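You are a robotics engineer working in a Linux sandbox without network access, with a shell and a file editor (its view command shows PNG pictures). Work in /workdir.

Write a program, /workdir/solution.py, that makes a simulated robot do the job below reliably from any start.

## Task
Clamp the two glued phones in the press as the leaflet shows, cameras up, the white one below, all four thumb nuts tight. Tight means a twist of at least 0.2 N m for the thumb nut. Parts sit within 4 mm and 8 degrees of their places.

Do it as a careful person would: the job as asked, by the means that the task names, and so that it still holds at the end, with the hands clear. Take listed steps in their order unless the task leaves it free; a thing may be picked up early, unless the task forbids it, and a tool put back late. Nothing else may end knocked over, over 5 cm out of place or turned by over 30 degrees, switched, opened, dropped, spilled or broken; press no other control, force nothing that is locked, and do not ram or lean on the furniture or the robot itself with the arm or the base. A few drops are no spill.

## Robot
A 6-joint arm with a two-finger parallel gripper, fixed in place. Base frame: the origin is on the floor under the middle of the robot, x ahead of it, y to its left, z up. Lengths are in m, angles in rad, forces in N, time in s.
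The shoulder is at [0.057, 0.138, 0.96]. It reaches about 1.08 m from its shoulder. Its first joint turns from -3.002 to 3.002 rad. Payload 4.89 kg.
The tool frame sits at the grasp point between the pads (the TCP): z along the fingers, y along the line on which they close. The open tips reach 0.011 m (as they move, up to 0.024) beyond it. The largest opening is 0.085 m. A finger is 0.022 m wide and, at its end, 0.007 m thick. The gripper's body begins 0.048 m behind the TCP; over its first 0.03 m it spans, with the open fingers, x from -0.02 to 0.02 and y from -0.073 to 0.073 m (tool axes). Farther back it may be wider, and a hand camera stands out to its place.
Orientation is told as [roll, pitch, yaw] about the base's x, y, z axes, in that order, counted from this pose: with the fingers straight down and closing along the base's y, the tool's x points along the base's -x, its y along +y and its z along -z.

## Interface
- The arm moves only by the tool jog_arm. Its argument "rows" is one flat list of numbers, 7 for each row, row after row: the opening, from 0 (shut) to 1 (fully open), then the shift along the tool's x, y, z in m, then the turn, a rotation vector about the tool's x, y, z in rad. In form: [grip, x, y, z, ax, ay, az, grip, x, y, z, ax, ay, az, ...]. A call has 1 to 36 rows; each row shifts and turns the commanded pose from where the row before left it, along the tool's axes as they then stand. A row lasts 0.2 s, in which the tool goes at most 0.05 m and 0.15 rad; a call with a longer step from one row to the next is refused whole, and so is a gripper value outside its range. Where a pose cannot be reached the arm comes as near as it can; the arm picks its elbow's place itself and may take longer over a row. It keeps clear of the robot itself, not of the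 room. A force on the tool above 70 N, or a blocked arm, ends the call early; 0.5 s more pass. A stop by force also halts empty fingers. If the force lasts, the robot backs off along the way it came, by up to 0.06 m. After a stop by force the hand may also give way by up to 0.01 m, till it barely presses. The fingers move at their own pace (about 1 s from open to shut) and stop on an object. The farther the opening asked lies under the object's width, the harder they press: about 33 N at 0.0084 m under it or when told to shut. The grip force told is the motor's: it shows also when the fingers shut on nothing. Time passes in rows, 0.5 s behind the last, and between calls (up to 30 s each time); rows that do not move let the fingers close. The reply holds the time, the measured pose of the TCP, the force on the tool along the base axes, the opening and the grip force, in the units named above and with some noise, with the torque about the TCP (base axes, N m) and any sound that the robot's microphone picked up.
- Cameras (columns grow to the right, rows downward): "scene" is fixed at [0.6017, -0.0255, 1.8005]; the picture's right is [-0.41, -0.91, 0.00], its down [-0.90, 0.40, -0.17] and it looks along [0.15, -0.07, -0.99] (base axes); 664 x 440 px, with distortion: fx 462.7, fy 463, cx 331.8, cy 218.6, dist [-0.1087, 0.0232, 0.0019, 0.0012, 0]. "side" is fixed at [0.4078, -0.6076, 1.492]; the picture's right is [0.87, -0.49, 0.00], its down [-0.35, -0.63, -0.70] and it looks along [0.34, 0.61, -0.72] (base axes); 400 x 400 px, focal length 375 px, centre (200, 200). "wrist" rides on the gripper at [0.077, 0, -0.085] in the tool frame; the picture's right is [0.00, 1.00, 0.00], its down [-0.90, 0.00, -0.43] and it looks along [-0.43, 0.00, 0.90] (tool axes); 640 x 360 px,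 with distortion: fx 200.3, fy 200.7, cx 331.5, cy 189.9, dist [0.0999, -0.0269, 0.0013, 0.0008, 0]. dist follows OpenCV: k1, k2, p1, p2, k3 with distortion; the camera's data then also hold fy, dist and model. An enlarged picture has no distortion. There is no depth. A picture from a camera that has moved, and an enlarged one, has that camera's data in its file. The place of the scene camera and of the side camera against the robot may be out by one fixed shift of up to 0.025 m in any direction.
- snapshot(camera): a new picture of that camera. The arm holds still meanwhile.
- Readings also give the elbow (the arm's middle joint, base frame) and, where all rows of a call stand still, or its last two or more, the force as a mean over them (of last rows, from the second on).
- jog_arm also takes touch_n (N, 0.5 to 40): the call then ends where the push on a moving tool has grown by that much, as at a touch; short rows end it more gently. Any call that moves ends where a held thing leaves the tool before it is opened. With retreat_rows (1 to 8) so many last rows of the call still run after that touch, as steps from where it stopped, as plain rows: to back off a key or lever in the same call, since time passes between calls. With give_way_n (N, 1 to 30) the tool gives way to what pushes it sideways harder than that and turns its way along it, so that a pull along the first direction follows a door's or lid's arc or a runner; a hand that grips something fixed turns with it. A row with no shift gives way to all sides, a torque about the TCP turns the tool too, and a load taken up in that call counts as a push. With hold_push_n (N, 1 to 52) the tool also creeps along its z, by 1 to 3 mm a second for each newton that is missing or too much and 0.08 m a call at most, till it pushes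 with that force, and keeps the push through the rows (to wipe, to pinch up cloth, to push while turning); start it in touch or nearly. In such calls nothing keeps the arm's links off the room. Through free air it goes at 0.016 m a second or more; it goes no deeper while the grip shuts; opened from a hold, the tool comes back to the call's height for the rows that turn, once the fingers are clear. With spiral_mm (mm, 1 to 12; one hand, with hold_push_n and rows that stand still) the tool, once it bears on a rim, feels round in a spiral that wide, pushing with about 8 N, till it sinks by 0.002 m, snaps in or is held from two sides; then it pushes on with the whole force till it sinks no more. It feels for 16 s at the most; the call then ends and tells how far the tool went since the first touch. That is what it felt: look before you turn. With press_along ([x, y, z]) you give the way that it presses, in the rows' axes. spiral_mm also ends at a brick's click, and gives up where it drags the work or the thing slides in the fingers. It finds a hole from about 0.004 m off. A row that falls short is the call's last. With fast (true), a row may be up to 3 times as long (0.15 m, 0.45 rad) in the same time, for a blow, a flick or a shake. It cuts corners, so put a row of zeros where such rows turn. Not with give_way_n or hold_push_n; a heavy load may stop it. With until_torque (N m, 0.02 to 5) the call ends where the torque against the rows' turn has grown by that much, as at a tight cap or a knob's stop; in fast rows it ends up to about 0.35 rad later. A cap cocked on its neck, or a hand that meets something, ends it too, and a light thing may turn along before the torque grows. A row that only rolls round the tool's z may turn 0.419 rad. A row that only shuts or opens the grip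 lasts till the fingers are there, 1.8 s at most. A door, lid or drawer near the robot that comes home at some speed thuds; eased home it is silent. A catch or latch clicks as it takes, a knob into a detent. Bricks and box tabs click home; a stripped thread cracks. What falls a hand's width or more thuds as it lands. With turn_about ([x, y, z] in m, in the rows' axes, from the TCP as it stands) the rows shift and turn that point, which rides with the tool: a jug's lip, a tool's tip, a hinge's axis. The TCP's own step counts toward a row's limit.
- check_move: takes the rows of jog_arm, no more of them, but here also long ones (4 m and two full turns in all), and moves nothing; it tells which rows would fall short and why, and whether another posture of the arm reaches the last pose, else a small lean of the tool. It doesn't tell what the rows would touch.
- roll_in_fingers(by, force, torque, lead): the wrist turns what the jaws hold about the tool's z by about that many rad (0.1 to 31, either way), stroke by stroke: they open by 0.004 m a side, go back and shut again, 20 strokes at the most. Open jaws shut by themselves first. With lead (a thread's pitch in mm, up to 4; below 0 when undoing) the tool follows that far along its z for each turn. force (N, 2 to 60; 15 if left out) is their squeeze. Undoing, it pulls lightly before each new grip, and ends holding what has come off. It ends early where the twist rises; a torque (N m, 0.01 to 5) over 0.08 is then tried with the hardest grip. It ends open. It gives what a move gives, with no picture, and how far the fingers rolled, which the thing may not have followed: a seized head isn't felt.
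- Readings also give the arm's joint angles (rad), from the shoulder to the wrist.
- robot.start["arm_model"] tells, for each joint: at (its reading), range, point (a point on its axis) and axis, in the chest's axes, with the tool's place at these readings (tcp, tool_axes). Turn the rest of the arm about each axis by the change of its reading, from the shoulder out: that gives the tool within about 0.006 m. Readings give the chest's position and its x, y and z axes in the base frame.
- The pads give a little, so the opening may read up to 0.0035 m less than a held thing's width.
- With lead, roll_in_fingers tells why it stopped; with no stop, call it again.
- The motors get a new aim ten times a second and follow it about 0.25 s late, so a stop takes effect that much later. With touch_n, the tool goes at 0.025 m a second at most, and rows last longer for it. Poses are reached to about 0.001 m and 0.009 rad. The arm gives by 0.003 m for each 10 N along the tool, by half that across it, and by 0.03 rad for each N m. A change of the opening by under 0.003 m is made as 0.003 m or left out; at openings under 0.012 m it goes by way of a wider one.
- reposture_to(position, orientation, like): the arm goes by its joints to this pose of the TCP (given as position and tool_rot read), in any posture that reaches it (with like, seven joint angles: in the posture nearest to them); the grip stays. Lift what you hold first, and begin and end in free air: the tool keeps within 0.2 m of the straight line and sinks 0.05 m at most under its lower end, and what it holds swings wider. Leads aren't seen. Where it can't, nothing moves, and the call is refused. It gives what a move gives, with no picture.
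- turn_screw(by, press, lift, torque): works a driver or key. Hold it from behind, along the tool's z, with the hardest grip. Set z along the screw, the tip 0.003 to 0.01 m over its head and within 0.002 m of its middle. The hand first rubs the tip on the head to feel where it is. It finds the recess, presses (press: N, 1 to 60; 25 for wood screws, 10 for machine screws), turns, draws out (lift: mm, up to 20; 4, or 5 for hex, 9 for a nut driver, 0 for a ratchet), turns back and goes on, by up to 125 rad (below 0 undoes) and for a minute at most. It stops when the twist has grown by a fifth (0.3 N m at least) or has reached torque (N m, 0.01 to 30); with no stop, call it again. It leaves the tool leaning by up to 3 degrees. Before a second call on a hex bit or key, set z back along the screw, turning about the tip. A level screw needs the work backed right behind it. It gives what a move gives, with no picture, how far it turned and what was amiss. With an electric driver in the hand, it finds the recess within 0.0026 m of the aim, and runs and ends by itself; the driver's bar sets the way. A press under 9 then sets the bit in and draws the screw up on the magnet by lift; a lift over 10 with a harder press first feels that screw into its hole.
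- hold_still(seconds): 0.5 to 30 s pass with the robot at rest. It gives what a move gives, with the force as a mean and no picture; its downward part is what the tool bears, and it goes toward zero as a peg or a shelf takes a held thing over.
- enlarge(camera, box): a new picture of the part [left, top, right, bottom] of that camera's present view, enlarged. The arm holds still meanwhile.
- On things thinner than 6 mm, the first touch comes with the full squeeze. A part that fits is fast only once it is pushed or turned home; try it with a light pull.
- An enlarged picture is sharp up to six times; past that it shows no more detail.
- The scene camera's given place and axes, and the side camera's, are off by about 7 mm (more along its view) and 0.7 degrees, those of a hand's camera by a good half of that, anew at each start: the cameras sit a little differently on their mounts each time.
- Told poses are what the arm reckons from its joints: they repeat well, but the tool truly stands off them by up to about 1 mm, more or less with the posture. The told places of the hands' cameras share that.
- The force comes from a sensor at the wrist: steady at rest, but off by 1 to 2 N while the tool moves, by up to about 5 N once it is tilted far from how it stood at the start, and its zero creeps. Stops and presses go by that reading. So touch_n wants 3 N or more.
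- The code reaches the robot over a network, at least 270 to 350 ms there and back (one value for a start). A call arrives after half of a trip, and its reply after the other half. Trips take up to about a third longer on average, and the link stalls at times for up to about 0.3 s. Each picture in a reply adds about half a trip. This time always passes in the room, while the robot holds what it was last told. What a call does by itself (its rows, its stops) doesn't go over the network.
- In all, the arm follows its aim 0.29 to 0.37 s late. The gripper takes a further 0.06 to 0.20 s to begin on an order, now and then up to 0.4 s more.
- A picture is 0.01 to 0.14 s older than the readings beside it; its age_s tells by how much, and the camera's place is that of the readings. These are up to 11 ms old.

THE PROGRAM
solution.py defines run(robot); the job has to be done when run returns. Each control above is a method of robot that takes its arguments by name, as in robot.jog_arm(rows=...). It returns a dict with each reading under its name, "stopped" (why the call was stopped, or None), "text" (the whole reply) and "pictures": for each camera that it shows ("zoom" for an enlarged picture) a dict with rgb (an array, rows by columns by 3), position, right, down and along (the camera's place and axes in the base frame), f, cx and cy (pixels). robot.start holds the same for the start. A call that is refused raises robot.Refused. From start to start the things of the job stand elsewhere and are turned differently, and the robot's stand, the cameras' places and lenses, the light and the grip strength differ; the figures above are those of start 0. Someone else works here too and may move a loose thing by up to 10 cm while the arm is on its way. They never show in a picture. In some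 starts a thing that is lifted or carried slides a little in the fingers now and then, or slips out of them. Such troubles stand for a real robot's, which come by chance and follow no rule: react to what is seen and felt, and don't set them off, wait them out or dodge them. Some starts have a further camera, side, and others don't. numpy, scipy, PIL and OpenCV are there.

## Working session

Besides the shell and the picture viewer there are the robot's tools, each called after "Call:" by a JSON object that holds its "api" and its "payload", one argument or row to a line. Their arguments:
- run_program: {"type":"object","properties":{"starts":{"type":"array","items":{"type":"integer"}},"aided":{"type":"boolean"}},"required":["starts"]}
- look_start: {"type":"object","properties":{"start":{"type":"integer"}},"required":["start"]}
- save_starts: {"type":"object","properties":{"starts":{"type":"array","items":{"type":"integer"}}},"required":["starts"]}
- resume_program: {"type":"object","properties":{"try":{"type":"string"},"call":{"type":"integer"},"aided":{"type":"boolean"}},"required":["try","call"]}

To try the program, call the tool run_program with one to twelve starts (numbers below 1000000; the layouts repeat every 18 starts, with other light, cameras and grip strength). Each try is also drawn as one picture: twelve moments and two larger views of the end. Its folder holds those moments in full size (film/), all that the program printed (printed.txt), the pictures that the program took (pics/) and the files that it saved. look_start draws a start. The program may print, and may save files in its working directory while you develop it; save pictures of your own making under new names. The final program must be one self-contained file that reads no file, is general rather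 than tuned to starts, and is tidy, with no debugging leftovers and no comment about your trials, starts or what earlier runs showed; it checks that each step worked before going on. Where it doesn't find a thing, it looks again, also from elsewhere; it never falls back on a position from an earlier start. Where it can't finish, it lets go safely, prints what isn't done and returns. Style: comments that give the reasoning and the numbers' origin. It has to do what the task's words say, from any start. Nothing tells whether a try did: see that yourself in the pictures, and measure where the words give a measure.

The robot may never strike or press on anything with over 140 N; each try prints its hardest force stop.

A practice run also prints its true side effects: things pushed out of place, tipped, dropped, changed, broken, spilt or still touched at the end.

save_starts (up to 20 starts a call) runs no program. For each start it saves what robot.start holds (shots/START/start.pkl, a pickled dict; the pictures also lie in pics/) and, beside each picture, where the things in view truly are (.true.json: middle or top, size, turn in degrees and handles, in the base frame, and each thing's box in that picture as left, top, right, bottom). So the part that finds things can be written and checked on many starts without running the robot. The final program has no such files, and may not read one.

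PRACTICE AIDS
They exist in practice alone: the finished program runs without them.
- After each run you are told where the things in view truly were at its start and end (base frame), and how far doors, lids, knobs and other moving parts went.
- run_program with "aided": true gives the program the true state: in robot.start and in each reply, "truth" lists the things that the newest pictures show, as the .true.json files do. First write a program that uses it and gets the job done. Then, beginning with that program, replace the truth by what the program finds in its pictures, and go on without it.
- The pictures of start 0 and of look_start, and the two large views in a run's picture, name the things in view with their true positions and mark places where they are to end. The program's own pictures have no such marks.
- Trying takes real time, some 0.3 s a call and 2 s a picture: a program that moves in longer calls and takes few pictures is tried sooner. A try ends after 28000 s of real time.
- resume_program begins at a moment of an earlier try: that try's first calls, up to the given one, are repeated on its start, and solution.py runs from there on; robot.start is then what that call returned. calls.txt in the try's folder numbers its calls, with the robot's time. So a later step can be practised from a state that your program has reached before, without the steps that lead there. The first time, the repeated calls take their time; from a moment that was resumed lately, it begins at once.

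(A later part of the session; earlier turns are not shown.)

Call:
{"api": "run_program", "payload": {
  "starts": [110,111,113,115,116,118,119,120,121,122,130,132]
}}

```text
start 110: the program ran to its end; ended at 1603 s after 800 calls; force stops 0; side effects: none; picture: runs/043_start110/film.png
truly, at the start (base frame, m): silicone pad middle [0.585, 0.188, 0.734], turned -96.0 degrees; glued phone middle [0.586, -0.179, 0.735], turned -91.0 degrees; silicone pad middle [0.677, 0.196, 0.734], turned -86.0 degrees; glued phone middle [0.674, -0.182, 0.735], turned -101.0 degrees; silicone pad middle [0.733, 0.395, 0.734], turned 0.0 degrees; press plate middle [0.797, -0.226, 0.746], turned -112.0 degrees; stop pin middle [0.845, 0.245, 0.761], turned -90.0 degrees; stop pin middle [0.845, 0.205, 0.761], turned -90.0 degrees; buffer sleeve middle [0.764, 0.225, 0.737], turned -153.0 degrees; buffer sleeve middle [0.748, 0.172, 0.737], turned 53.0 degrees; buffer sleeve middle [0.525, 0.059, 0.737], turned -28.0 degrees; buffer sleeve middle [0.643, 0.06, 0.737], turned -16.0 degrees; thumb nut middle [0.618, -0.013, 0.737], turned 86.0 degrees; thumb nut middle [0.55, -0.049, 0.737], turned -31.0 degrees; thumb nut middle [0.517, -0.116, 0.737], turned 130.0 degrees; thumb nut middle [0.845, -0.076, 0.737], turned -109.0 degrees
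truly, at the end (base frame, m): silicone pad middle [0.741, 0.022, 0.752], turned -90.0 degrees; glued phone middle [0.741, 0.023, 0.76], turned -91.0 degrees; silicone pad middle [0.742, 0.023, 0.769], turned -90.0 degrees; glued phone middle [0.741, 0.022, 0.778], turned -90.0 degrees; silicone pad middle [0.741, 0.022, 0.787], turned -90.0 degrees; press plate middle [0.741, 0.021, 0.807], turned -90.0 degrees; stop pin middle [0.741, -0.05, 0.763], turned -90.0 degrees; stop pin middle [0.74, 0.092, 0.763], turned -101.0 degrees; buffer sleeve middle [0.707, -0.027, 0.805], turned -176.0 degrees; buffer sleeve middle [0.774, -0.028, 0.805], turned -40.0 degrees; thumb nut middle [0.774, 0.068, 0.82], turned 27.0 degrees; thumb nut middle [0.707, 0.068, 0.82], turned 49.0 degrees; thumb nut middle [0.774, -0.028, 0.82], turned 28.0 degrees; thumb nut middle [0.707, -0.028, 0.82], turned -64.0 degrees; well disc middle [0.605, -0.385, 0.744], turned -90.0 degrees; spacer tube middle [0.595, -0.54, 0.745], turned -90.0 degrees
The phones are clamped and all four nuts are tight.

start 111: the program ran to its end; ended at 1268 s after 614 calls; force stops 0; side effects: none; picture: runs/043_start111/film.png
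truly, at the start (base frame, m): silicone pad middle [0.62, 0.109, 0.734], turned -77.0 degrees; glued phone middle [0.615, -0.415, 0.735], turned -97.0 degrees; silicone pad middle [0.712, 0.037, 0.734], turned -85.0 degrees; glued phone middle [0.718, -0.393, 0.735], turned -84.0 degrees; silicone pad middle [0.916, 0.161, 0.734], turned -9.0 degrees; press plate middle [0.848, -0.423, 0.746], turned 29.0 degrees; stop pin middle [0.895, 0.045, 0.761], turned -90.0 degrees; stop pin middle [0.895, 0.005, 0.761], turned -90.0 degrees; buffer sleeve middle [0.563, -0.319, 0.737], turned -37.0 degrees; buffer sleeve middle [0.693, -0.068, 0.737], turned -88.0 degrees; buffer sleeve middle [0.824, 0.034, 0.737], turned 28.0 degrees; buffer sleeve middle [0.918, -0.3, 0.737], turned 7.0 degrees; thumb nut middle [0.641, -0.002, 0.737], turned -97.0 degrees; thumb nut middle [0.687, -0.17, 0.737], turned -154.0 degrees; thumb nut middle [0.587, -0.176, 0.737], turned -78.0 degrees; thumb nut middle [0.677, -0.278, 0.737], turned 117.0 degrees
truly, at the end (base frame, m): silicone pad middle [0.791, -0.18, 0.751], turned -90.0 degrees; glued phone middle [0.791, -0.181, 0.76], turned -91.0 degrees; silicone pad middle [0.79, -0.18, 0.769], turned -91.0 degrees; glued phone middle [0.791, -0.18, 0.778], turned -91.0 degrees; silicone pad middle [0.791, -0.181, 0.787], turned -91.0 degrees; press plate middle [0.791, -0.18, 0.806], turned 89.0 degrees; stop pin middle [0.789, -0.25, 0.763], turned -91.0 degrees; stop pin middle [0.79, -0.11, 0.763], turned -101.0 degrees; buffer sleeve middle [0.824, -0.228, 0.805], turned -32.0 degrees; buffer sleeve middle [0.757, -0.131, 0.805], turned -91.0 degrees; buffer sleeve middle [0.824, -0.132, 0.805], turned 21.0 degrees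; buffer sleeve middle [0.756, -0.227, 0.806], turned 5.0 degrees; thumb nut middle [0.757, -0.132, 0.82], turned 154.0 degrees; thumb nut middle [0.824, -0.132, 0.82], turned -168.0 degrees; thumb nut middle [0.823, -0.228, 0.82], turned -35.0 degrees; thumb nut middle [0.756, -0.228, 0.82], turned -116.0 degrees
The phones are clamped and all four nuts are tight.

start 113: the program ran to its end; ended at 1179 s after 605 calls; force stops 0; side effects: none; picture: runs/043_start113/film.png
truly, at the start (base frame, m): silicone pad middle [0.612, 0.097, 0.734], turned -108.0 degrees; glued phone middle [0.599, -0.304, 0.735], turned -65.0 degrees; silicone pad middle [0.722, 0.076, 0.734], turned -84.0 degrees; glued phone middle [0.705, -0.337, 0.735], turned -89.0 degrees; silicone pad middle [0.831, 0.1, 0.734], turned -90.0 degrees; press plate middle [0.848, -0.34, 0.746], turned -98.0 degrees; stop pin middle [0.895, 0.095, 0.761], turned -90.0 degrees; stop pin middle [0.895, 0.055, 0.761], turned -90.0 degrees; buffer sleeve middle [0.755, 0.219, 0.737], turned -90.0 degrees; buffer sleeve middle [0.888, -0.161, 0.737], turned -121.0 degrees; buffer sleeve middle [0.67, -0.176, 0.737], turned -10.0 degrees; buffer sleeve middle [0.694, -0.223, 0.737], turned 11.0 degrees; thumb nut middle [0.699, -0.136, 0.737], turned -88.0 degrees; thumb nut middle [0.647, -0.062, 0.737], turned -124.0 degrees; thumb nut middle [0.587, -0.142, 0.737], turned 40.0 degrees; thumb nut middle [0.901, -0.218, 0.737], turned 28.0 degrees
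truly, at the end (base frame, m): silicone pad middle [0.789, -0.13, 0.751], turned -90.0 degrees; glued phone middle [0.79, -0.129, 0.76], turned -91.0 degrees; silicone pad middle [0.791, -0.129, 0.769], turned -91.0 degrees; glued phone middle [0.791, -0.129, 0.778], turned -90.0 degrees; silicone pad middle [0.791, -0.129, 0.787], turned -90.0 degrees; press plate middle [0.791, -0.129, 0.807], turned -91.0 degrees; stop pin middle [0.79, -0.2, 0.763], turned -80.0 degrees; stop pin middle [0.79, -0.06, 0.763], turned -100.0 degrees; buffer sleeve middle [0.823, -0.082, 0.805], turned -115.0 degrees; buffer sleeve middle [0.756, -0.177, 0.806], turned -141.0 degrees; buffer sleeve middle [0.824, -0.178, 0.805], turned -12.0 degrees; buffer sleeve middle [0.757, -0.081, 0.806], turned 16.0 degrees; thumb nut middle [0.824, -0.082, 0.82], turned -139.0 degrees; thumb nut middle [0.757, -0.082, 0.82], turned 84.0 degrees; thumb nut middle [0.823, -0.178, 0.82], turned 96.0 degrees; thumb nut middle [0.756, -0.178, 0.82], turned 149.0 degrees
The phones are clamped and all four nuts are tight.

start 115: the program ran to its end; ended at 1317 s after 654 calls; force stops 0; side effects: none; picture: runs/043_start115/film.png
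truly, at the start (base frame, m): silicone pad middle [0.649, 0.268, 0.734], turned -91.0 degrees; glued phone middle [0.609, -0.251, 0.735], turned -2.0 degrees; silicone pad middle [0.728, 0.266, 0.734], turned -87.0 degrees; glued phone middle [0.73, -0.164, 0.735], turned -93.0 degrees; silicone pad middle [0.811, 0.265, 0.734], turned -84.0 degrees; press plate middle [0.85, -0.239, 0.746], turned -1.0 degrees; stop pin middle [0.895, 0.245, 0.761], turned -90.0 degrees; stop pin middle [0.895, 0.205, 0.761], turned -90.0 degrees; buffer sleeve middle [0.894, -0.017, 0.737], turned -78.0 degrees; buffer sleeve middle [0.655, -0.083, 0.737], turned 18.0 degrees; buffer sleeve middle [0.894, 0.151, 0.737], turned -69.0 degrees; buffer sleeve middle [0.559, -0.166, 0.737], turned -90.0 degrees; thumb nut middle [0.665, 0.02, 0.737], turned 23.0 degrees; thumb nut middle [0.799, 0.15, 0.737], turned -44.0 degrees; thumb nut middle [0.591, -0.075, 0.737], turned -164.0 degrees; thumb nut middle [0.825, -0.12, 0.737], turned -145.0 degrees
truly, at the end (base frame, m): silicone pad middle [0.788, 0.022, 0.752], turned -90.0 degrees; glued phone middle [0.788, 0.019, 0.76], turned -90.0 degrees; silicone pad middle [0.788, 0.022, 0.769], turned -91.0 degrees; glued phone middle [0.789, 0.02, 0.778], turned -90.0 degrees; silicone pad middle [0.789, 0.022, 0.787], turned -90.0 degrees; press plate middle [0.79, 0.021, 0.807], turned 90.0 degrees; stop pin middle [0.789, -0.05, 0.763], turned -117.0 degrees; stop pin middle [0.79, 0.091, 0.763], turned -101.0 degrees; buffer sleeve middle [0.822, 0.069, 0.805], turned -67.0 degrees; buffer sleeve middle [0.756, 0.069, 0.806], turned 17.0 degrees; buffer sleeve middle [0.755, -0.027, 0.806], turned -94.0 degrees; buffer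 sleeve middle [0.823, -0.027, 0.805], turned -72.0 degrees; thumb nut middle [0.756, 0.068, 0.82], turned -104.0 degrees; thumb nut middle [0.823, 0.068, 0.82], turned 53.0 degrees; thumb nut middle [0.822, -0.028, 0.82], turned 124.0 degrees; thumb nut middle [0.755, -0.028, 0.82], turned -20.0 degrees
The phones are clamped and all four nuts are tight.

start 116: the program ran to its end; ended at 1270 s after 613 calls; force stops 0; side effects: none; picture: runs/043_start116/film.png
truly, at the start (base frame, m): silicone pad middle [0.663, 0.302, 0.734], turned -50.0 degrees; glued phone middle [0.515, -0.232, 0.735], turned -107.0 degrees; silicone pad middle [0.867, 0.297, 0.734], turned 72.0 degrees; glued phone middle [0.622, -0.235, 0.735], turned -91.0 degrees; silicone pad middle [0.565, 0.061, 0.734], turned 81.0 degrees; press plate middle [0.743, -0.224, 0.746], turned -120.0 degrees; stop pin middle [0.795, 0.195, 0.761], turned -90.0 degrees; stop pin middle [0.795, 0.155, 0.761], turned -90.0 degrees; buffer sleeve middle [0.655, 0.117, 0.737], turned -95.0 degrees; buffer sleeve middle [0.594, -0.126, 0.737], turned -100.0 degrees; buffer sleeve middle [0.762, 0.086, 0.737], turned 96.0 degrees; buffer sleeve middle [0.704, -0.343, 0.737], turned 134.0 degrees; thumb nut middle [0.674, 0.169, 0.737], turned -145.0 degrees; thumb nut middle [0.489, 0.135, 0.737], turned 14.0 degrees; thumb nut middle [0.492, -0.077, 0.737], turned 26.0 degrees; thumb nut middle [0.58, -0.071, 0.737], turned -76.0 degrees
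truly, at the end (base frame, m): silicone pad middle [0.689, -0.029, 0.769], turned -90.0 degrees; glued phone middle [0.689, -0.031, 0.76], turned -91.0 degrees; silicone pad middle [0.689, -0.03, 0.787], turned 89.0 degrees; glued phone middle [0.689, -0.031, 0.778], turned -91.0 degrees; silicone pad middle [0.688, -0.03, 0.752], turned 90.0 degrees; press plate middle [0.689, -0.03, 0.807], turned -91.0 degrees; stop pin middle [0.689, -0.1, 0.763], turned -79.0 degrees; stop pin middle [0.689, 0.04, 0.763], turned -90.0 degrees; buffer sleeve middle [0.656, 0.019, 0.806], turned -111.0 degrees; buffer sleeve middle [0.723, -0.077, 0.806], turned -93.0 degrees; buffer sleeve middle [0.723, 0.019, 0.805], turned 93.0 degrees; buffer sleeve middle [0.655, -0.077, 0.806], turned 151.0 degrees; thumb nut middle [0.656, -0.078, 0.82], turned -1.0 degrees; thumb nut middle [0.656, 0.018, 0.82], turned 128.0 degrees; thumb nut middle [0.723, -0.078, 0.82], turned -177.0 degrees; thumb nut middle [0.723, 0.018, 0.82], turned -112.0 degrees
The phones are clamped and all four nuts are tight.

start 118: the program ran to its end; ended at 1212 s after 619 calls; force stops 0; side effects: none; picture: runs/043_start118/film.png
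truly, at the start (base frame, m): silicone pad middle [0.635, 0.233, 0.734], turned -101.0 degrees; glued phone middle [0.62, -0.289, 0.735], turned 71.0 degrees; silicone pad middle [0.726, 0.164, 0.734], turned -89.0 degrees; glued phone middle [0.714, -0.321, 0.735], turned -91.0 degrees; silicone pad middle [0.813, 0.144, 0.734], turned -88.0 degrees; press plate middle [0.829, -0.307, 0.746], turned 97.0 degrees; stop pin middle [0.895, 0.145, 0.761], turned -90.0 degrees; stop pin middle [0.895, 0.105, 0.761], turned -90.0 degrees; buffer sleeve middle [0.878, -0.112, 0.737], turned 47.0 degrees; buffer sleeve middle [0.604, -0.189, 0.737], turned -84.0 degrees; buffer sleeve middle [0.627, -0.083, 0.737], turned -54.0 degrees; buffer sleeve middle [0.622, -0.026, 0.737], turned -85.0 degrees; thumb nut middle [0.676, -0.03, 0.737], turned -8.0 degrees; thumb nut middle [0.639, 0.128, 0.737], turned -137.0 degrees; thumb nut middle [0.584, 0.114, 0.737], turned -156.0 degrees; thumb nut middle [0.655, -0.137, 0.737], turned 136.0 degrees
truly, at the end (base frame, m): silicone pad middle [0.789, -0.078, 0.752], turned -90.0 degrees; glued phone middle [0.789, -0.078, 0.76], turned -90.0 degrees; silicone pad middle [0.789, -0.077, 0.769], turned -91.0 degrees; glued phone middle [0.79, -0.078, 0.778], turned -91.0 degrees; silicone pad middle [0.791, -0.079, 0.787], turned -90.0 degrees; press plate middle [0.79, -0.079, 0.806], turned 90.0 degrees; stop pin middle [0.79, -0.15, 0.763], turned -90.0 degrees; stop pin middle [0.789, -0.008, 0.763], turned -79.0 degrees; buffer sleeve middle [0.756, -0.127, 0.805], turned 35.0 degrees; buffer sleeve middle [0.823, -0.031, 0.805], turned -70.0 degrees; buffer sleeve middle [0.757, -0.031, 0.806], turned -43.0 degrees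; buffer sleeve middle [0.824, -0.128, 0.805], turned -88.0 degrees; thumb nut middle [0.756, -0.128, 0.82], turned 55.0 degrees; thumb nut middle [0.756, -0.032, 0.82], turned 64.0 degrees; thumb nut middle [0.823, -0.128, 0.82], turned -130.0 degrees; thumb nut middle [0.823, -0.032, 0.82], turned 109.0 degrees
The phones are clamped and all four nuts are tight.

start 119: the program ran to its end; ended at 1238 s after 625 calls; force stops 0; side effects: none; picture: runs/043_start119/film.png
truly, at the start (base frame, m): silicone pad middle [0.512, 0.187, 0.734], turned 100.0 degrees; glued phone middle [0.54, -0.24, 0.735], turned 81.0 degrees; silicone pad middle [0.626, 0.192, 0.734], turned -97.0 degrees; glued phone middle [0.635, -0.232, 0.735], turned -89.0 degrees; silicone pad middle [0.858, 0.31, 0.734], turned -25.0 degrees; press plate middle [0.745, -0.236, 0.746], turned -82.0 degrees; stop pin middle [0.795, 0.195, 0.761], turned -90.0 degrees; stop pin middle [0.795, 0.155, 0.761], turned -90.0 degrees; buffer sleeve middle [0.779, -0.095, 0.737], turned -113.0 degrees; buffer sleeve middle [0.811, -0.024, 0.737], turned -14.0 degrees; buffer sleeve middle [0.772, 0.0, 0.737], turned 102.0 degrees; buffer sleeve middle [0.529, 0.017, 0.737], turned 150.0 degrees; thumb nut middle [0.574, -0.01, 0.737], turned -170.0 degrees; thumb nut middle [0.707, 0.156, 0.737], turned -175.0 degrees; thumb nut middle [0.474, -0.038, 0.737], turned -1.0 degrees; thumb nut middle [0.572, -0.104, 0.737], turned 74.0 degrees
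truly, at the end (base frame, m): silicone pad middle [0.689, -0.029, 0.752], turned 89.0 degrees; glued phone middle [0.689, -0.03, 0.76], turned -91.0 degrees; silicone pad middle [0.689, -0.029, 0.769], turned -91.0 degrees; glued phone middle [0.69, -0.03, 0.778], turned -92.0 degrees; silicone pad middle [0.69, -0.03, 0.787], turned -91.0 degrees; press plate middle [0.69, -0.029, 0.807], turned -91.0 degrees; stop pin middle [0.689, -0.1, 0.763], turned -101.0 degrees; stop pin middle [0.69, 0.04, 0.763], turned -101.0 degrees; buffer sleeve middle [0.724, 0.018, 0.805], turned -108.0 degrees; buffer sleeve middle [0.655, -0.076, 0.806], turned -34.0 degrees; buffer sleeve middle [0.657, 0.019, 0.806], turned 98.0 degrees; buffer sleeve middle [0.722, -0.077, 0.806], turned 137.0 degrees; thumb nut middle [0.656, 0.019, 0.82], turned -27.0 degrees; thumb nut middle [0.655, -0.077, 0.82], turned -37.0 degrees; thumb nut middle [0.722, -0.078, 0.82], turned 76.0 degrees; thumb nut middle [0.723, 0.018, 0.82], turned 4.0 degrees
The phones are clamped and all four nuts are tight.

start 120: the program ran to its end; ended at 1590 s after 812 calls; force stops 0; side effects: none; picture: runs/043_start120/film.png
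truly, at the start (base frame, m): silicone pad middle [0.611, 0.253, 0.734], turned 115.0 degrees; glued phone middle [0.581, -0.206, 0.735], turned -84.0 degrees; silicone pad middle [0.979, 0.219, 0.734], turned -21.0 degrees; glued phone middle [0.667, -0.304, 0.735], turned -93.0 degrees; silicone pad middle [0.736, 0.201, 0.734], turned 79.0 degrees; press plate middle [0.787, -0.305, 0.746], turned -104.0 degrees; stop pin middle [0.845, 0.145, 0.761], turned -90.0 degrees; stop pin middle [0.845, 0.105, 0.761], turned -90.0 degrees; buffer sleeve middle [0.591, -0.084, 0.737], turned -85.0 degrees; buffer sleeve middle [0.645, -0.104, 0.737], turned -56.0 degrees; buffer sleeve middle [0.592, 0.041, 0.737], turned -25.0 degrees; buffer sleeve middle [0.837, -0.14, 0.737], turned 165.0 degrees; thumb nut middle [0.651, 0.131, 0.737], turned 3.0 degrees; thumb nut middle [0.785, 0.094, 0.737], turned 74.0 degrees; thumb nut middle [0.69, 0.063, 0.737], turned 29.0 degrees; thumb nut middle [0.522, -0.343, 0.737], turned 44.0 degrees
truly, at the end (base frame, m): silicone pad middle [0.742, -0.08, 0.751], turned 89.0 degrees; glued phone middle [0.742, -0.079, 0.76], turned -91.0 degrees; silicone pad middle [0.742, -0.08, 0.787], turned -92.0 degrees; glued phone middle [0.741, -0.081, 0.778], turned -91.0 degrees; silicone pad middle [0.742, -0.08, 0.769], turned 89.0 degrees; press plate middle [0.741, -0.079, 0.807], turned -92.0 degrees; stop pin middle [0.74, -0.15, 0.763], turned -92.0 degrees; stop pin middle [0.743, -0.01, 0.763], turned -88.0 degrees; buffer sleeve middle [0.709, -0.03, 0.806], turned -75.0 degrees; buffer sleeve middle [0.775, -0.032, 0.806], turned -48.0 degrees; buffer sleeve middle [0.773, -0.128, 0.806], turned -39.0 degrees; buffer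 sleeve middle [0.706, -0.127, 0.806], turned 157.0 degrees; thumb nut middle [0.709, -0.031, 0.82], turned -99.0 degrees; thumb nut middle [0.707, -0.127, 0.82], turned 117.0 degrees; thumb nut middle [0.776, -0.033, 0.82], turned -62.0 degrees; thumb nut middle [0.774, -0.129, 0.82], turned -90.0 degrees
The phones are clamped and all four nuts are tight.

start 121: the program ran to its end; ended at 1172 s after 621 calls; force stops 0; side effects: none; picture: runs/043_start121/film.png
truly, at the start (base frame, m): silicone pad middle [0.58, 0.175, 0.734], turned -92.0 degrees; glued phone middle [0.576, -0.148, 0.735], turned -102.0 degrees; silicone pad middle [0.677, 0.171, 0.734], turned -91.0 degrees; glued phone middle [0.685, -0.243, 0.735], turned -85.0 degrees; silicone pad middle [0.764, 0.175, 0.734], turned -88.0 degrees; press plate middle [0.808, -0.263, 0.746], turned -84.0 degrees; stop pin middle [0.845, 0.195, 0.761], turned -90.0 degrees; stop pin middle [0.845, 0.155, 0.761], turned -90.0 degrees; buffer sleeve middle [0.904, 0.274, 0.737], turned -126.0 degrees; buffer sleeve middle [0.734, 0.291, 0.737], turned -9.0 degrees; buffer sleeve middle [0.643, -0.045, 0.737], turned -63.0 degrees; buffer sleeve middle [0.853, 0.105, 0.737], turned -19.0 degrees; thumb nut middle [0.514, 0.155, 0.737], turned 162.0 degrees; thumb nut middle [0.572, -0.016, 0.737], turned -11.0 degrees; thumb nut middle [0.642, 0.007, 0.737], turned 87.0 degrees; thumb nut middle [0.833, 0.05, 0.737], turned -165.0 degrees
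truly, at the end (base frame, m): silicone pad middle [0.739, -0.03, 0.751], turned -90.0 degrees; glued phone middle [0.74, -0.029, 0.76], turned -91.0 degrees; silicone pad middle [0.74, -0.03, 0.769], turned -90.0 degrees; glued phone middle [0.74, -0.029, 0.778], turned -90.0 degrees; silicone pad middle [0.74, -0.03, 0.787], turned -90.0 degrees; press plate middle [0.741, -0.03, 0.807], turned -90.0 degrees; stop pin middle [0.74, -0.1, 0.763], turned -91.0 degrees; stop pin middle [0.74, 0.04, 0.763], turned -100.0 degrees; buffer sleeve middle [0.706, -0.077, 0.806], turned -160.0 degrees; buffer sleeve middle [0.706, 0.019, 0.806], turned -68.0 degrees; buffer sleeve middle [0.774, -0.077, 0.805], turned -66.0 degrees; buffer sleeve middle [0.774, 0.019, 0.805], turned -30.0 degrees; thumb nut middle [0.773, -0.078, 0.82], turned -142.0 degrees; thumb nut middle [0.707, 0.018, 0.82], turned 173.0 degrees; thumb nut middle [0.774, 0.018, 0.82], turned 48.0 degrees; thumb nut middle [0.706, -0.078, 0.82], turned 80.0 degrees
The phones are clamped and all four nuts are tight.

start 122: the program ran to its end; ended at 1675 s after 797 calls; force stops 0; side effects: none; picture: runs/043_start122/film.png
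truly, at the start (base frame, m): silicone pad middle [0.692, 0.066, 0.734], turned -95.0 degrees; glued phone middle [0.662, -0.303, 0.735], turned 126.0 degrees; silicone pad middle [0.82, 0.052, 0.734], turned -91.0 degrees; glued phone middle [0.768, -0.321, 0.735], turned -89.0 degrees; silicone pad middle [0.907, 0.214, 0.734], turned -169.0 degrees; press plate middle [0.874, -0.376, 0.746], turned -85.0 degrees; stop pin middle [0.945, 0.095, 0.761], turned -90.0 degrees; stop pin middle [0.945, 0.055, 0.761], turned -90.0 degrees; buffer sleeve middle [0.933, -0.142, 0.737], turned 60.0 degrees; buffer sleeve middle [0.614, -0.037, 0.737], turned 114.0 degrees; buffer sleeve middle [0.777, 0.192, 0.737], turned 24.0 degrees; buffer sleeve middle [0.966, -0.429, 0.737], turned 106.0 degrees; thumb nut middle [0.693, -0.066, 0.737], turned -81.0 degrees; thumb nut middle [0.739, -0.191, 0.737], turned -133.0 degrees; thumb nut middle [0.689, -0.125, 0.737], turned -125.0 degrees; thumb nut middle [0.685, -0.182, 0.737], turned 113.0 degrees
truly, at the end (base frame, m): silicone pad middle [0.841, -0.13, 0.752], turned -91.0 degrees; glued phone middle [0.841, -0.131, 0.76], turned -92.0 degrees; silicone pad middle [0.841, -0.13, 0.769], turned -92.0 degrees; glued phone middle [0.841, -0.129, 0.778], turned -92.0 degrees; silicone pad middle [0.841, -0.13, 0.787], turned 88.0 degrees; press plate middle [0.841, -0.13, 0.807], turned -92.0 degrees; stop pin middle [0.839, -0.201, 0.763], turned -101.0 degrees; stop pin middle [0.842, -0.06, 0.763], turned -91.0 degrees; buffer sleeve middle [0.874, -0.083, 0.805], turned 58.0 degrees; buffer sleeve middle [0.872, -0.179, 0.806], turned 97.0 degrees; buffer sleeve middle [0.808, -0.081, 0.806], turned 2.0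 degrees; buffer sleeve middle [0.806, -0.177, 0.806], turned 151.0 degrees; thumb nut middle [0.873, -0.179, 0.82], turned 125.0 degrees; thumb nut middle [0.875, -0.083, 0.82], turned -75.0 degrees; thumb nut middle [0.808, -0.082, 0.82], turned -62.0 degrees; thumb nut middle [0.806, -0.178, 0.82], turned 12.0 degrees
The phones are clamped and all four nuts are tight.

start 130: the program ran to its end; ended at 1195 s after 613 calls; force stops 0; side effects: none; picture: runs/043_start130/film.png
truly, at the start (base frame, m): silicone pad middle [0.494, -0.423, 0.734], turned 116.0 degrees; glued phone middle [0.231, -0.626, 0.735], turned -131.0 degrees; silicone pad middle [0.61, -0.331, 0.734], turned -108.0 degrees; glued phone middle [0.311, -0.693, 0.735], turned -141.0 degrees; silicone pad middle [0.686, -0.485, 0.734], turned -140.0 degrees; press plate middle [0.35, -0.808, 0.746], turned -123.0 degrees; stop pin middle [0.735, -0.53, 0.761], turned -135.0 degrees; stop pin middle [0.707, -0.559, 0.761], turned -135.0 degrees; buffer sleeve middle [0.395, -0.6, 0.737], turned 58.0 degrees; buffer sleeve middle [0.339, -0.457, 0.737], turned -126.0 degrees; buffer sleeve middle [0.398, -0.886, 0.737], turned -2.0 degrees; buffer sleeve middle [0.134, -0.684, 0.737], turned -60.0 degrees; thumb nut middle [0.596, -0.465, 0.737], turned 150.0 degrees; thumb nut middle [0.377, -0.538, 0.737], turned -100.0 degrees; thumb nut middle [0.519, -0.756, 0.737], turned 104.0 degrees; thumb nut middle [0.406, -0.487, 0.737], turned -23.0 degrees
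truly, at the end (base frame, m): silicone pad middle [0.5, -0.614, 0.752], turned 45.0 degrees; glued phone middle [0.501, -0.615, 0.76], turned -136.0 degrees; silicone pad middle [0.502, -0.613, 0.769], turned -136.0 degrees; glued phone middle [0.502, -0.613, 0.778], turned -136.0 degrees; silicone pad middle [0.503, -0.614, 0.787], turned -136.0 degrees; press plate middle [0.502, -0.614, 0.807], turned -136.0 degrees; stop pin middle [0.452, -0.665, 0.763], turned -146.0 degrees; stop pin middle [0.552, -0.565, 0.763], turned -147.0 degrees; buffer sleeve middle [0.513, -0.557, 0.806], turned 71.0 degrees; buffer sleeve middle [0.491, -0.672, 0.806], turned -129.0 degrees; buffer sleeve middle [0.444, -0.624, 0.806], turned 20.0 degrees; buffer sleeve middle [0.559, -0.604, 0.805], turned -40.0 degrees; thumb nut middle [0.559, -0.605, 0.82], turned 81.0 degrees; thumb nut middle [0.512, -0.557, 0.82], turned 27.0 degrees; thumb nut middle [0.444, -0.625, 0.82], turned -148.0 degrees; thumb nut middle [0.491, -0.672, 0.82], turned 68.0 degrees
The phones are clamped and all four nuts are tight.

start 132: the program ran to its end; ended at 1656 s after 835 calls; force stops 0; side effects: none; picture: runs/043_start132/film.png
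truly, at the start (base frame, m): silicone pad middle [0.556, 0.214, 0.734], turned -57.0 degrees; glued phone middle [0.563, -0.27, 0.735], turned -55.0 degrees; silicone pad middle [0.717, 0.283, 0.734], turned 4.0 degrees; glued phone middle [0.68, -0.205, 0.735], turned -95.0 degrees; silicone pad middle [0.973, 0.25, 0.734], turned 100.0 degrees; press plate middle [0.804, -0.232, 0.746], turned -116.0 degrees; stop pin middle [0.845, 0.195, 0.761], turned -90.0 degrees; stop pin middle [0.845, 0.155, 0.761], turned -90.0 degrees; buffer sleeve middle [0.689, 0.145, 0.737], turned 19.0 degrees; buffer sleeve middle [0.764, 0.091, 0.737], turned 145.0 degrees; buffer sleeve middle [0.567, -0.076, 0.737], turned -54.0 degrees; buffer sleeve middle [0.652, -0.339, 0.737], turned 96.0 degrees; thumb nut middle [0.57, 0.014, 0.737], turned 131.0 degrees; thumb nut middle [0.644, 0.097, 0.737], turned -134.0 degrees; thumb nut middle [0.664, 0.199, 0.737], turned -98.0 degrees; thumb nut middle [0.614, -0.094, 0.737], turned 164.0 degrees
truly, at the end (base frame, m): silicone pad middle [0.741, -0.03, 0.751], turned -90.0 degrees; glued phone middle [0.741, -0.029, 0.76], turned -90.0 degrees; silicone pad middle [0.741, -0.03, 0.769], turned 90.0 degrees; glued phone middle [0.741, -0.03, 0.778], turned -91.0 degrees; silicone pad middle [0.741, -0.029, 0.787], turned 89.0 degrees; press plate middle [0.741, -0.029, 0.806], turned -90.0 degrees; stop pin middle [0.741, -0.1, 0.763], turned -100.0 degrees; stop pin middle [0.741, 0.04, 0.763], turned -100.0 degrees; buffer sleeve middle [0.707, 0.019, 0.805], turned 7.0 degrees; buffer sleeve middle [0.707, -0.077, 0.806], turned 131.0 degrees; buffer sleeve middle [0.774, -0.078, 0.805], turned -52.0 degrees; buffer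 sleeve middle [0.774, 0.019, 0.805], turned 125.0 degrees; thumb nut middle [0.774, -0.078, 0.82], turned -100.0 degrees; thumb nut middle [0.774, 0.018, 0.82], turned -164.0 degrees; thumb nut middle [0.707, -0.078, 0.82], turned 11.0 degrees; thumb nut middle [0.707, 0.018, 0.82], turned -59.0 degrees
The phones are clamped and all four nuts are tight.
```

```bash
cd /workdir && cmp solution.py final_c.py && wc -l solution.py && ls runs | tail -20 && for d in runs/043_start*; do echo "== $d"; ls $d; wc -l $d/calls.txt; cat $d/printed.txt | head -20; done
```

```text
2157 solution.py
038_start114
039_start102
039_start117
039_start123
039_start126
040_start102
041_start102
042_start102
043_start110
043_start111
043_start113
043_start115
043_start116
043_start118
043_start119
043_start120
043_start121
043_start122
043_start130
043_start132
== runs/043_start110
calls.txt
film
film.png
pics
printed.txt
solution.py
800 runs/043_start110/calls.txt
The phones are clamped and all four nuts are tight.
== runs/043_start111
calls.txt
film
film.png
pics
printed.txt
solution.py
614 runs/043_start111/calls.txt
The phones are clamped and all four nuts are tight.
== runs/043_start113
calls.txt
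film
film.png
pics
printed.txt
solution.py
605 runs/043_start113/calls.txt
The phones are clamped and all four nuts are tight.
== runs/043_start115
calls.txt
film
film.png
pics
printed.txt
solution.py
654 runs/043_start115/calls.txt
The phones are clamped and all four nuts are tight.
== runs/043_start116
calls.txt
film
film.png
pics
printed.txt
solution.py
613 runs/043_start116/calls.txt
The phones are clamped and all four nuts are tight.
== runs/043_start118
calls.txt
film
film.png
pics
printed.txt
solution.py
619 runs/043_start118/calls.txt
The phones are clamped and all four nuts are tight.
== runs/043_start119
calls.txt
film
film.png
pics
printed.txt
solution.py
625 runs/043_start119/calls.txt
The phones are clamped and all four nuts are tight.
== runs/043_start120
calls.txt
film
film.png
pics
printed.txt
solution.py
812 runs/043_start120/calls.txt
The phones are clamped and all four nuts are tight.
== runs/043_start121
calls.txt
film
film.png
pics
printed.txt
solution.py
621 runs/043_start121/calls.txt
The phones are clamped and all four nuts are tight.
== runs/043_start122
calls.txt
film
film.png
pics
printed.txt
solution.py
797 runs/043_start122/calls.txt
The phones are clamped and all four nuts are tight.
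== runs/043_start130
calls.txt
film
film.png
pics
printed.txt
solution.py
613 runs/043_start130/calls.txt
The phones are clamped and all four nuts are tight.
== runs/043_start132
calls.txt
film
film.png
pics
printed.txt
solution.py
835 runs/043_start132/calls.txt
The phones are clamped and all four nuts are tight.
```

```bash
cd /workdir && head -60 runs/043_start110/calls.txt | cut -c1-220
```

```text
1 2.3 s jog_arm
2 2.7 s snapshot
3 7.1 s jog_arm
4 7.5 s snapshot
5 8.0 s enlarge
6 12.7 s jog_arm
7 13.1 s enlarge
8 16.9 s jog_arm
9 17.2 s enlarge
10 19.4 s jog_arm
11 19.8 s enlarge
12 23.6 s jog_arm
13 24.0 s enlarge
14 25.9 s jog_arm
15 27.2 s jog_arm
16 29.1 s jog_arm
17 33.3 s jog_arm
18 34.6 s hold_still
19 36.9 s jog_arm
20 41.1 s jog_arm
21 41.6 s enlarge
22 42.2 s enlarge
23 42.8 s enlarge
24 43.4 s enlarge
25 44.0 s snapshot
26 55.8 s jog_arm
27 56.2 s enlarge
28 58.1 s jog_arm
29 58.5 s enlarge
30 60.0 s jog_arm
31 62.2 s jog_arm
32 63.8 s jog_arm
33 66.1 s jog_arm
34 68.4 s jog_arm
35 68.8 s enlarge
36 71.4 s jog_arm
37 72.7 s jog_arm
38 74.3 s jog_arm
39 75.5 s jog_arm
40 77.1 s jog_arm
41 78.3 s jog_arm
42 79.5 s jog_arm
43 81.5 s jog_arm
44 83.0 s jog_arm
45 85.0 s jog_arm
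46 85.5 s enlarge
47 88.2 s jog_arm
48 88.6 s enlarge
49 90.5 s jog_arm
50 90.8 s enlarge
51 92.4 s jog_arm
52 94.4 s jog_arm
53 96.0 s jog_arm
54 98.4 s jog_arm
55 101.6 s jog_arm
56 102.0 s enlarge
57 104.6 s jog_arm
58 106.6 s jog_arm
59 108.1 s jog_arm
60 110.1 s jog_arm
```

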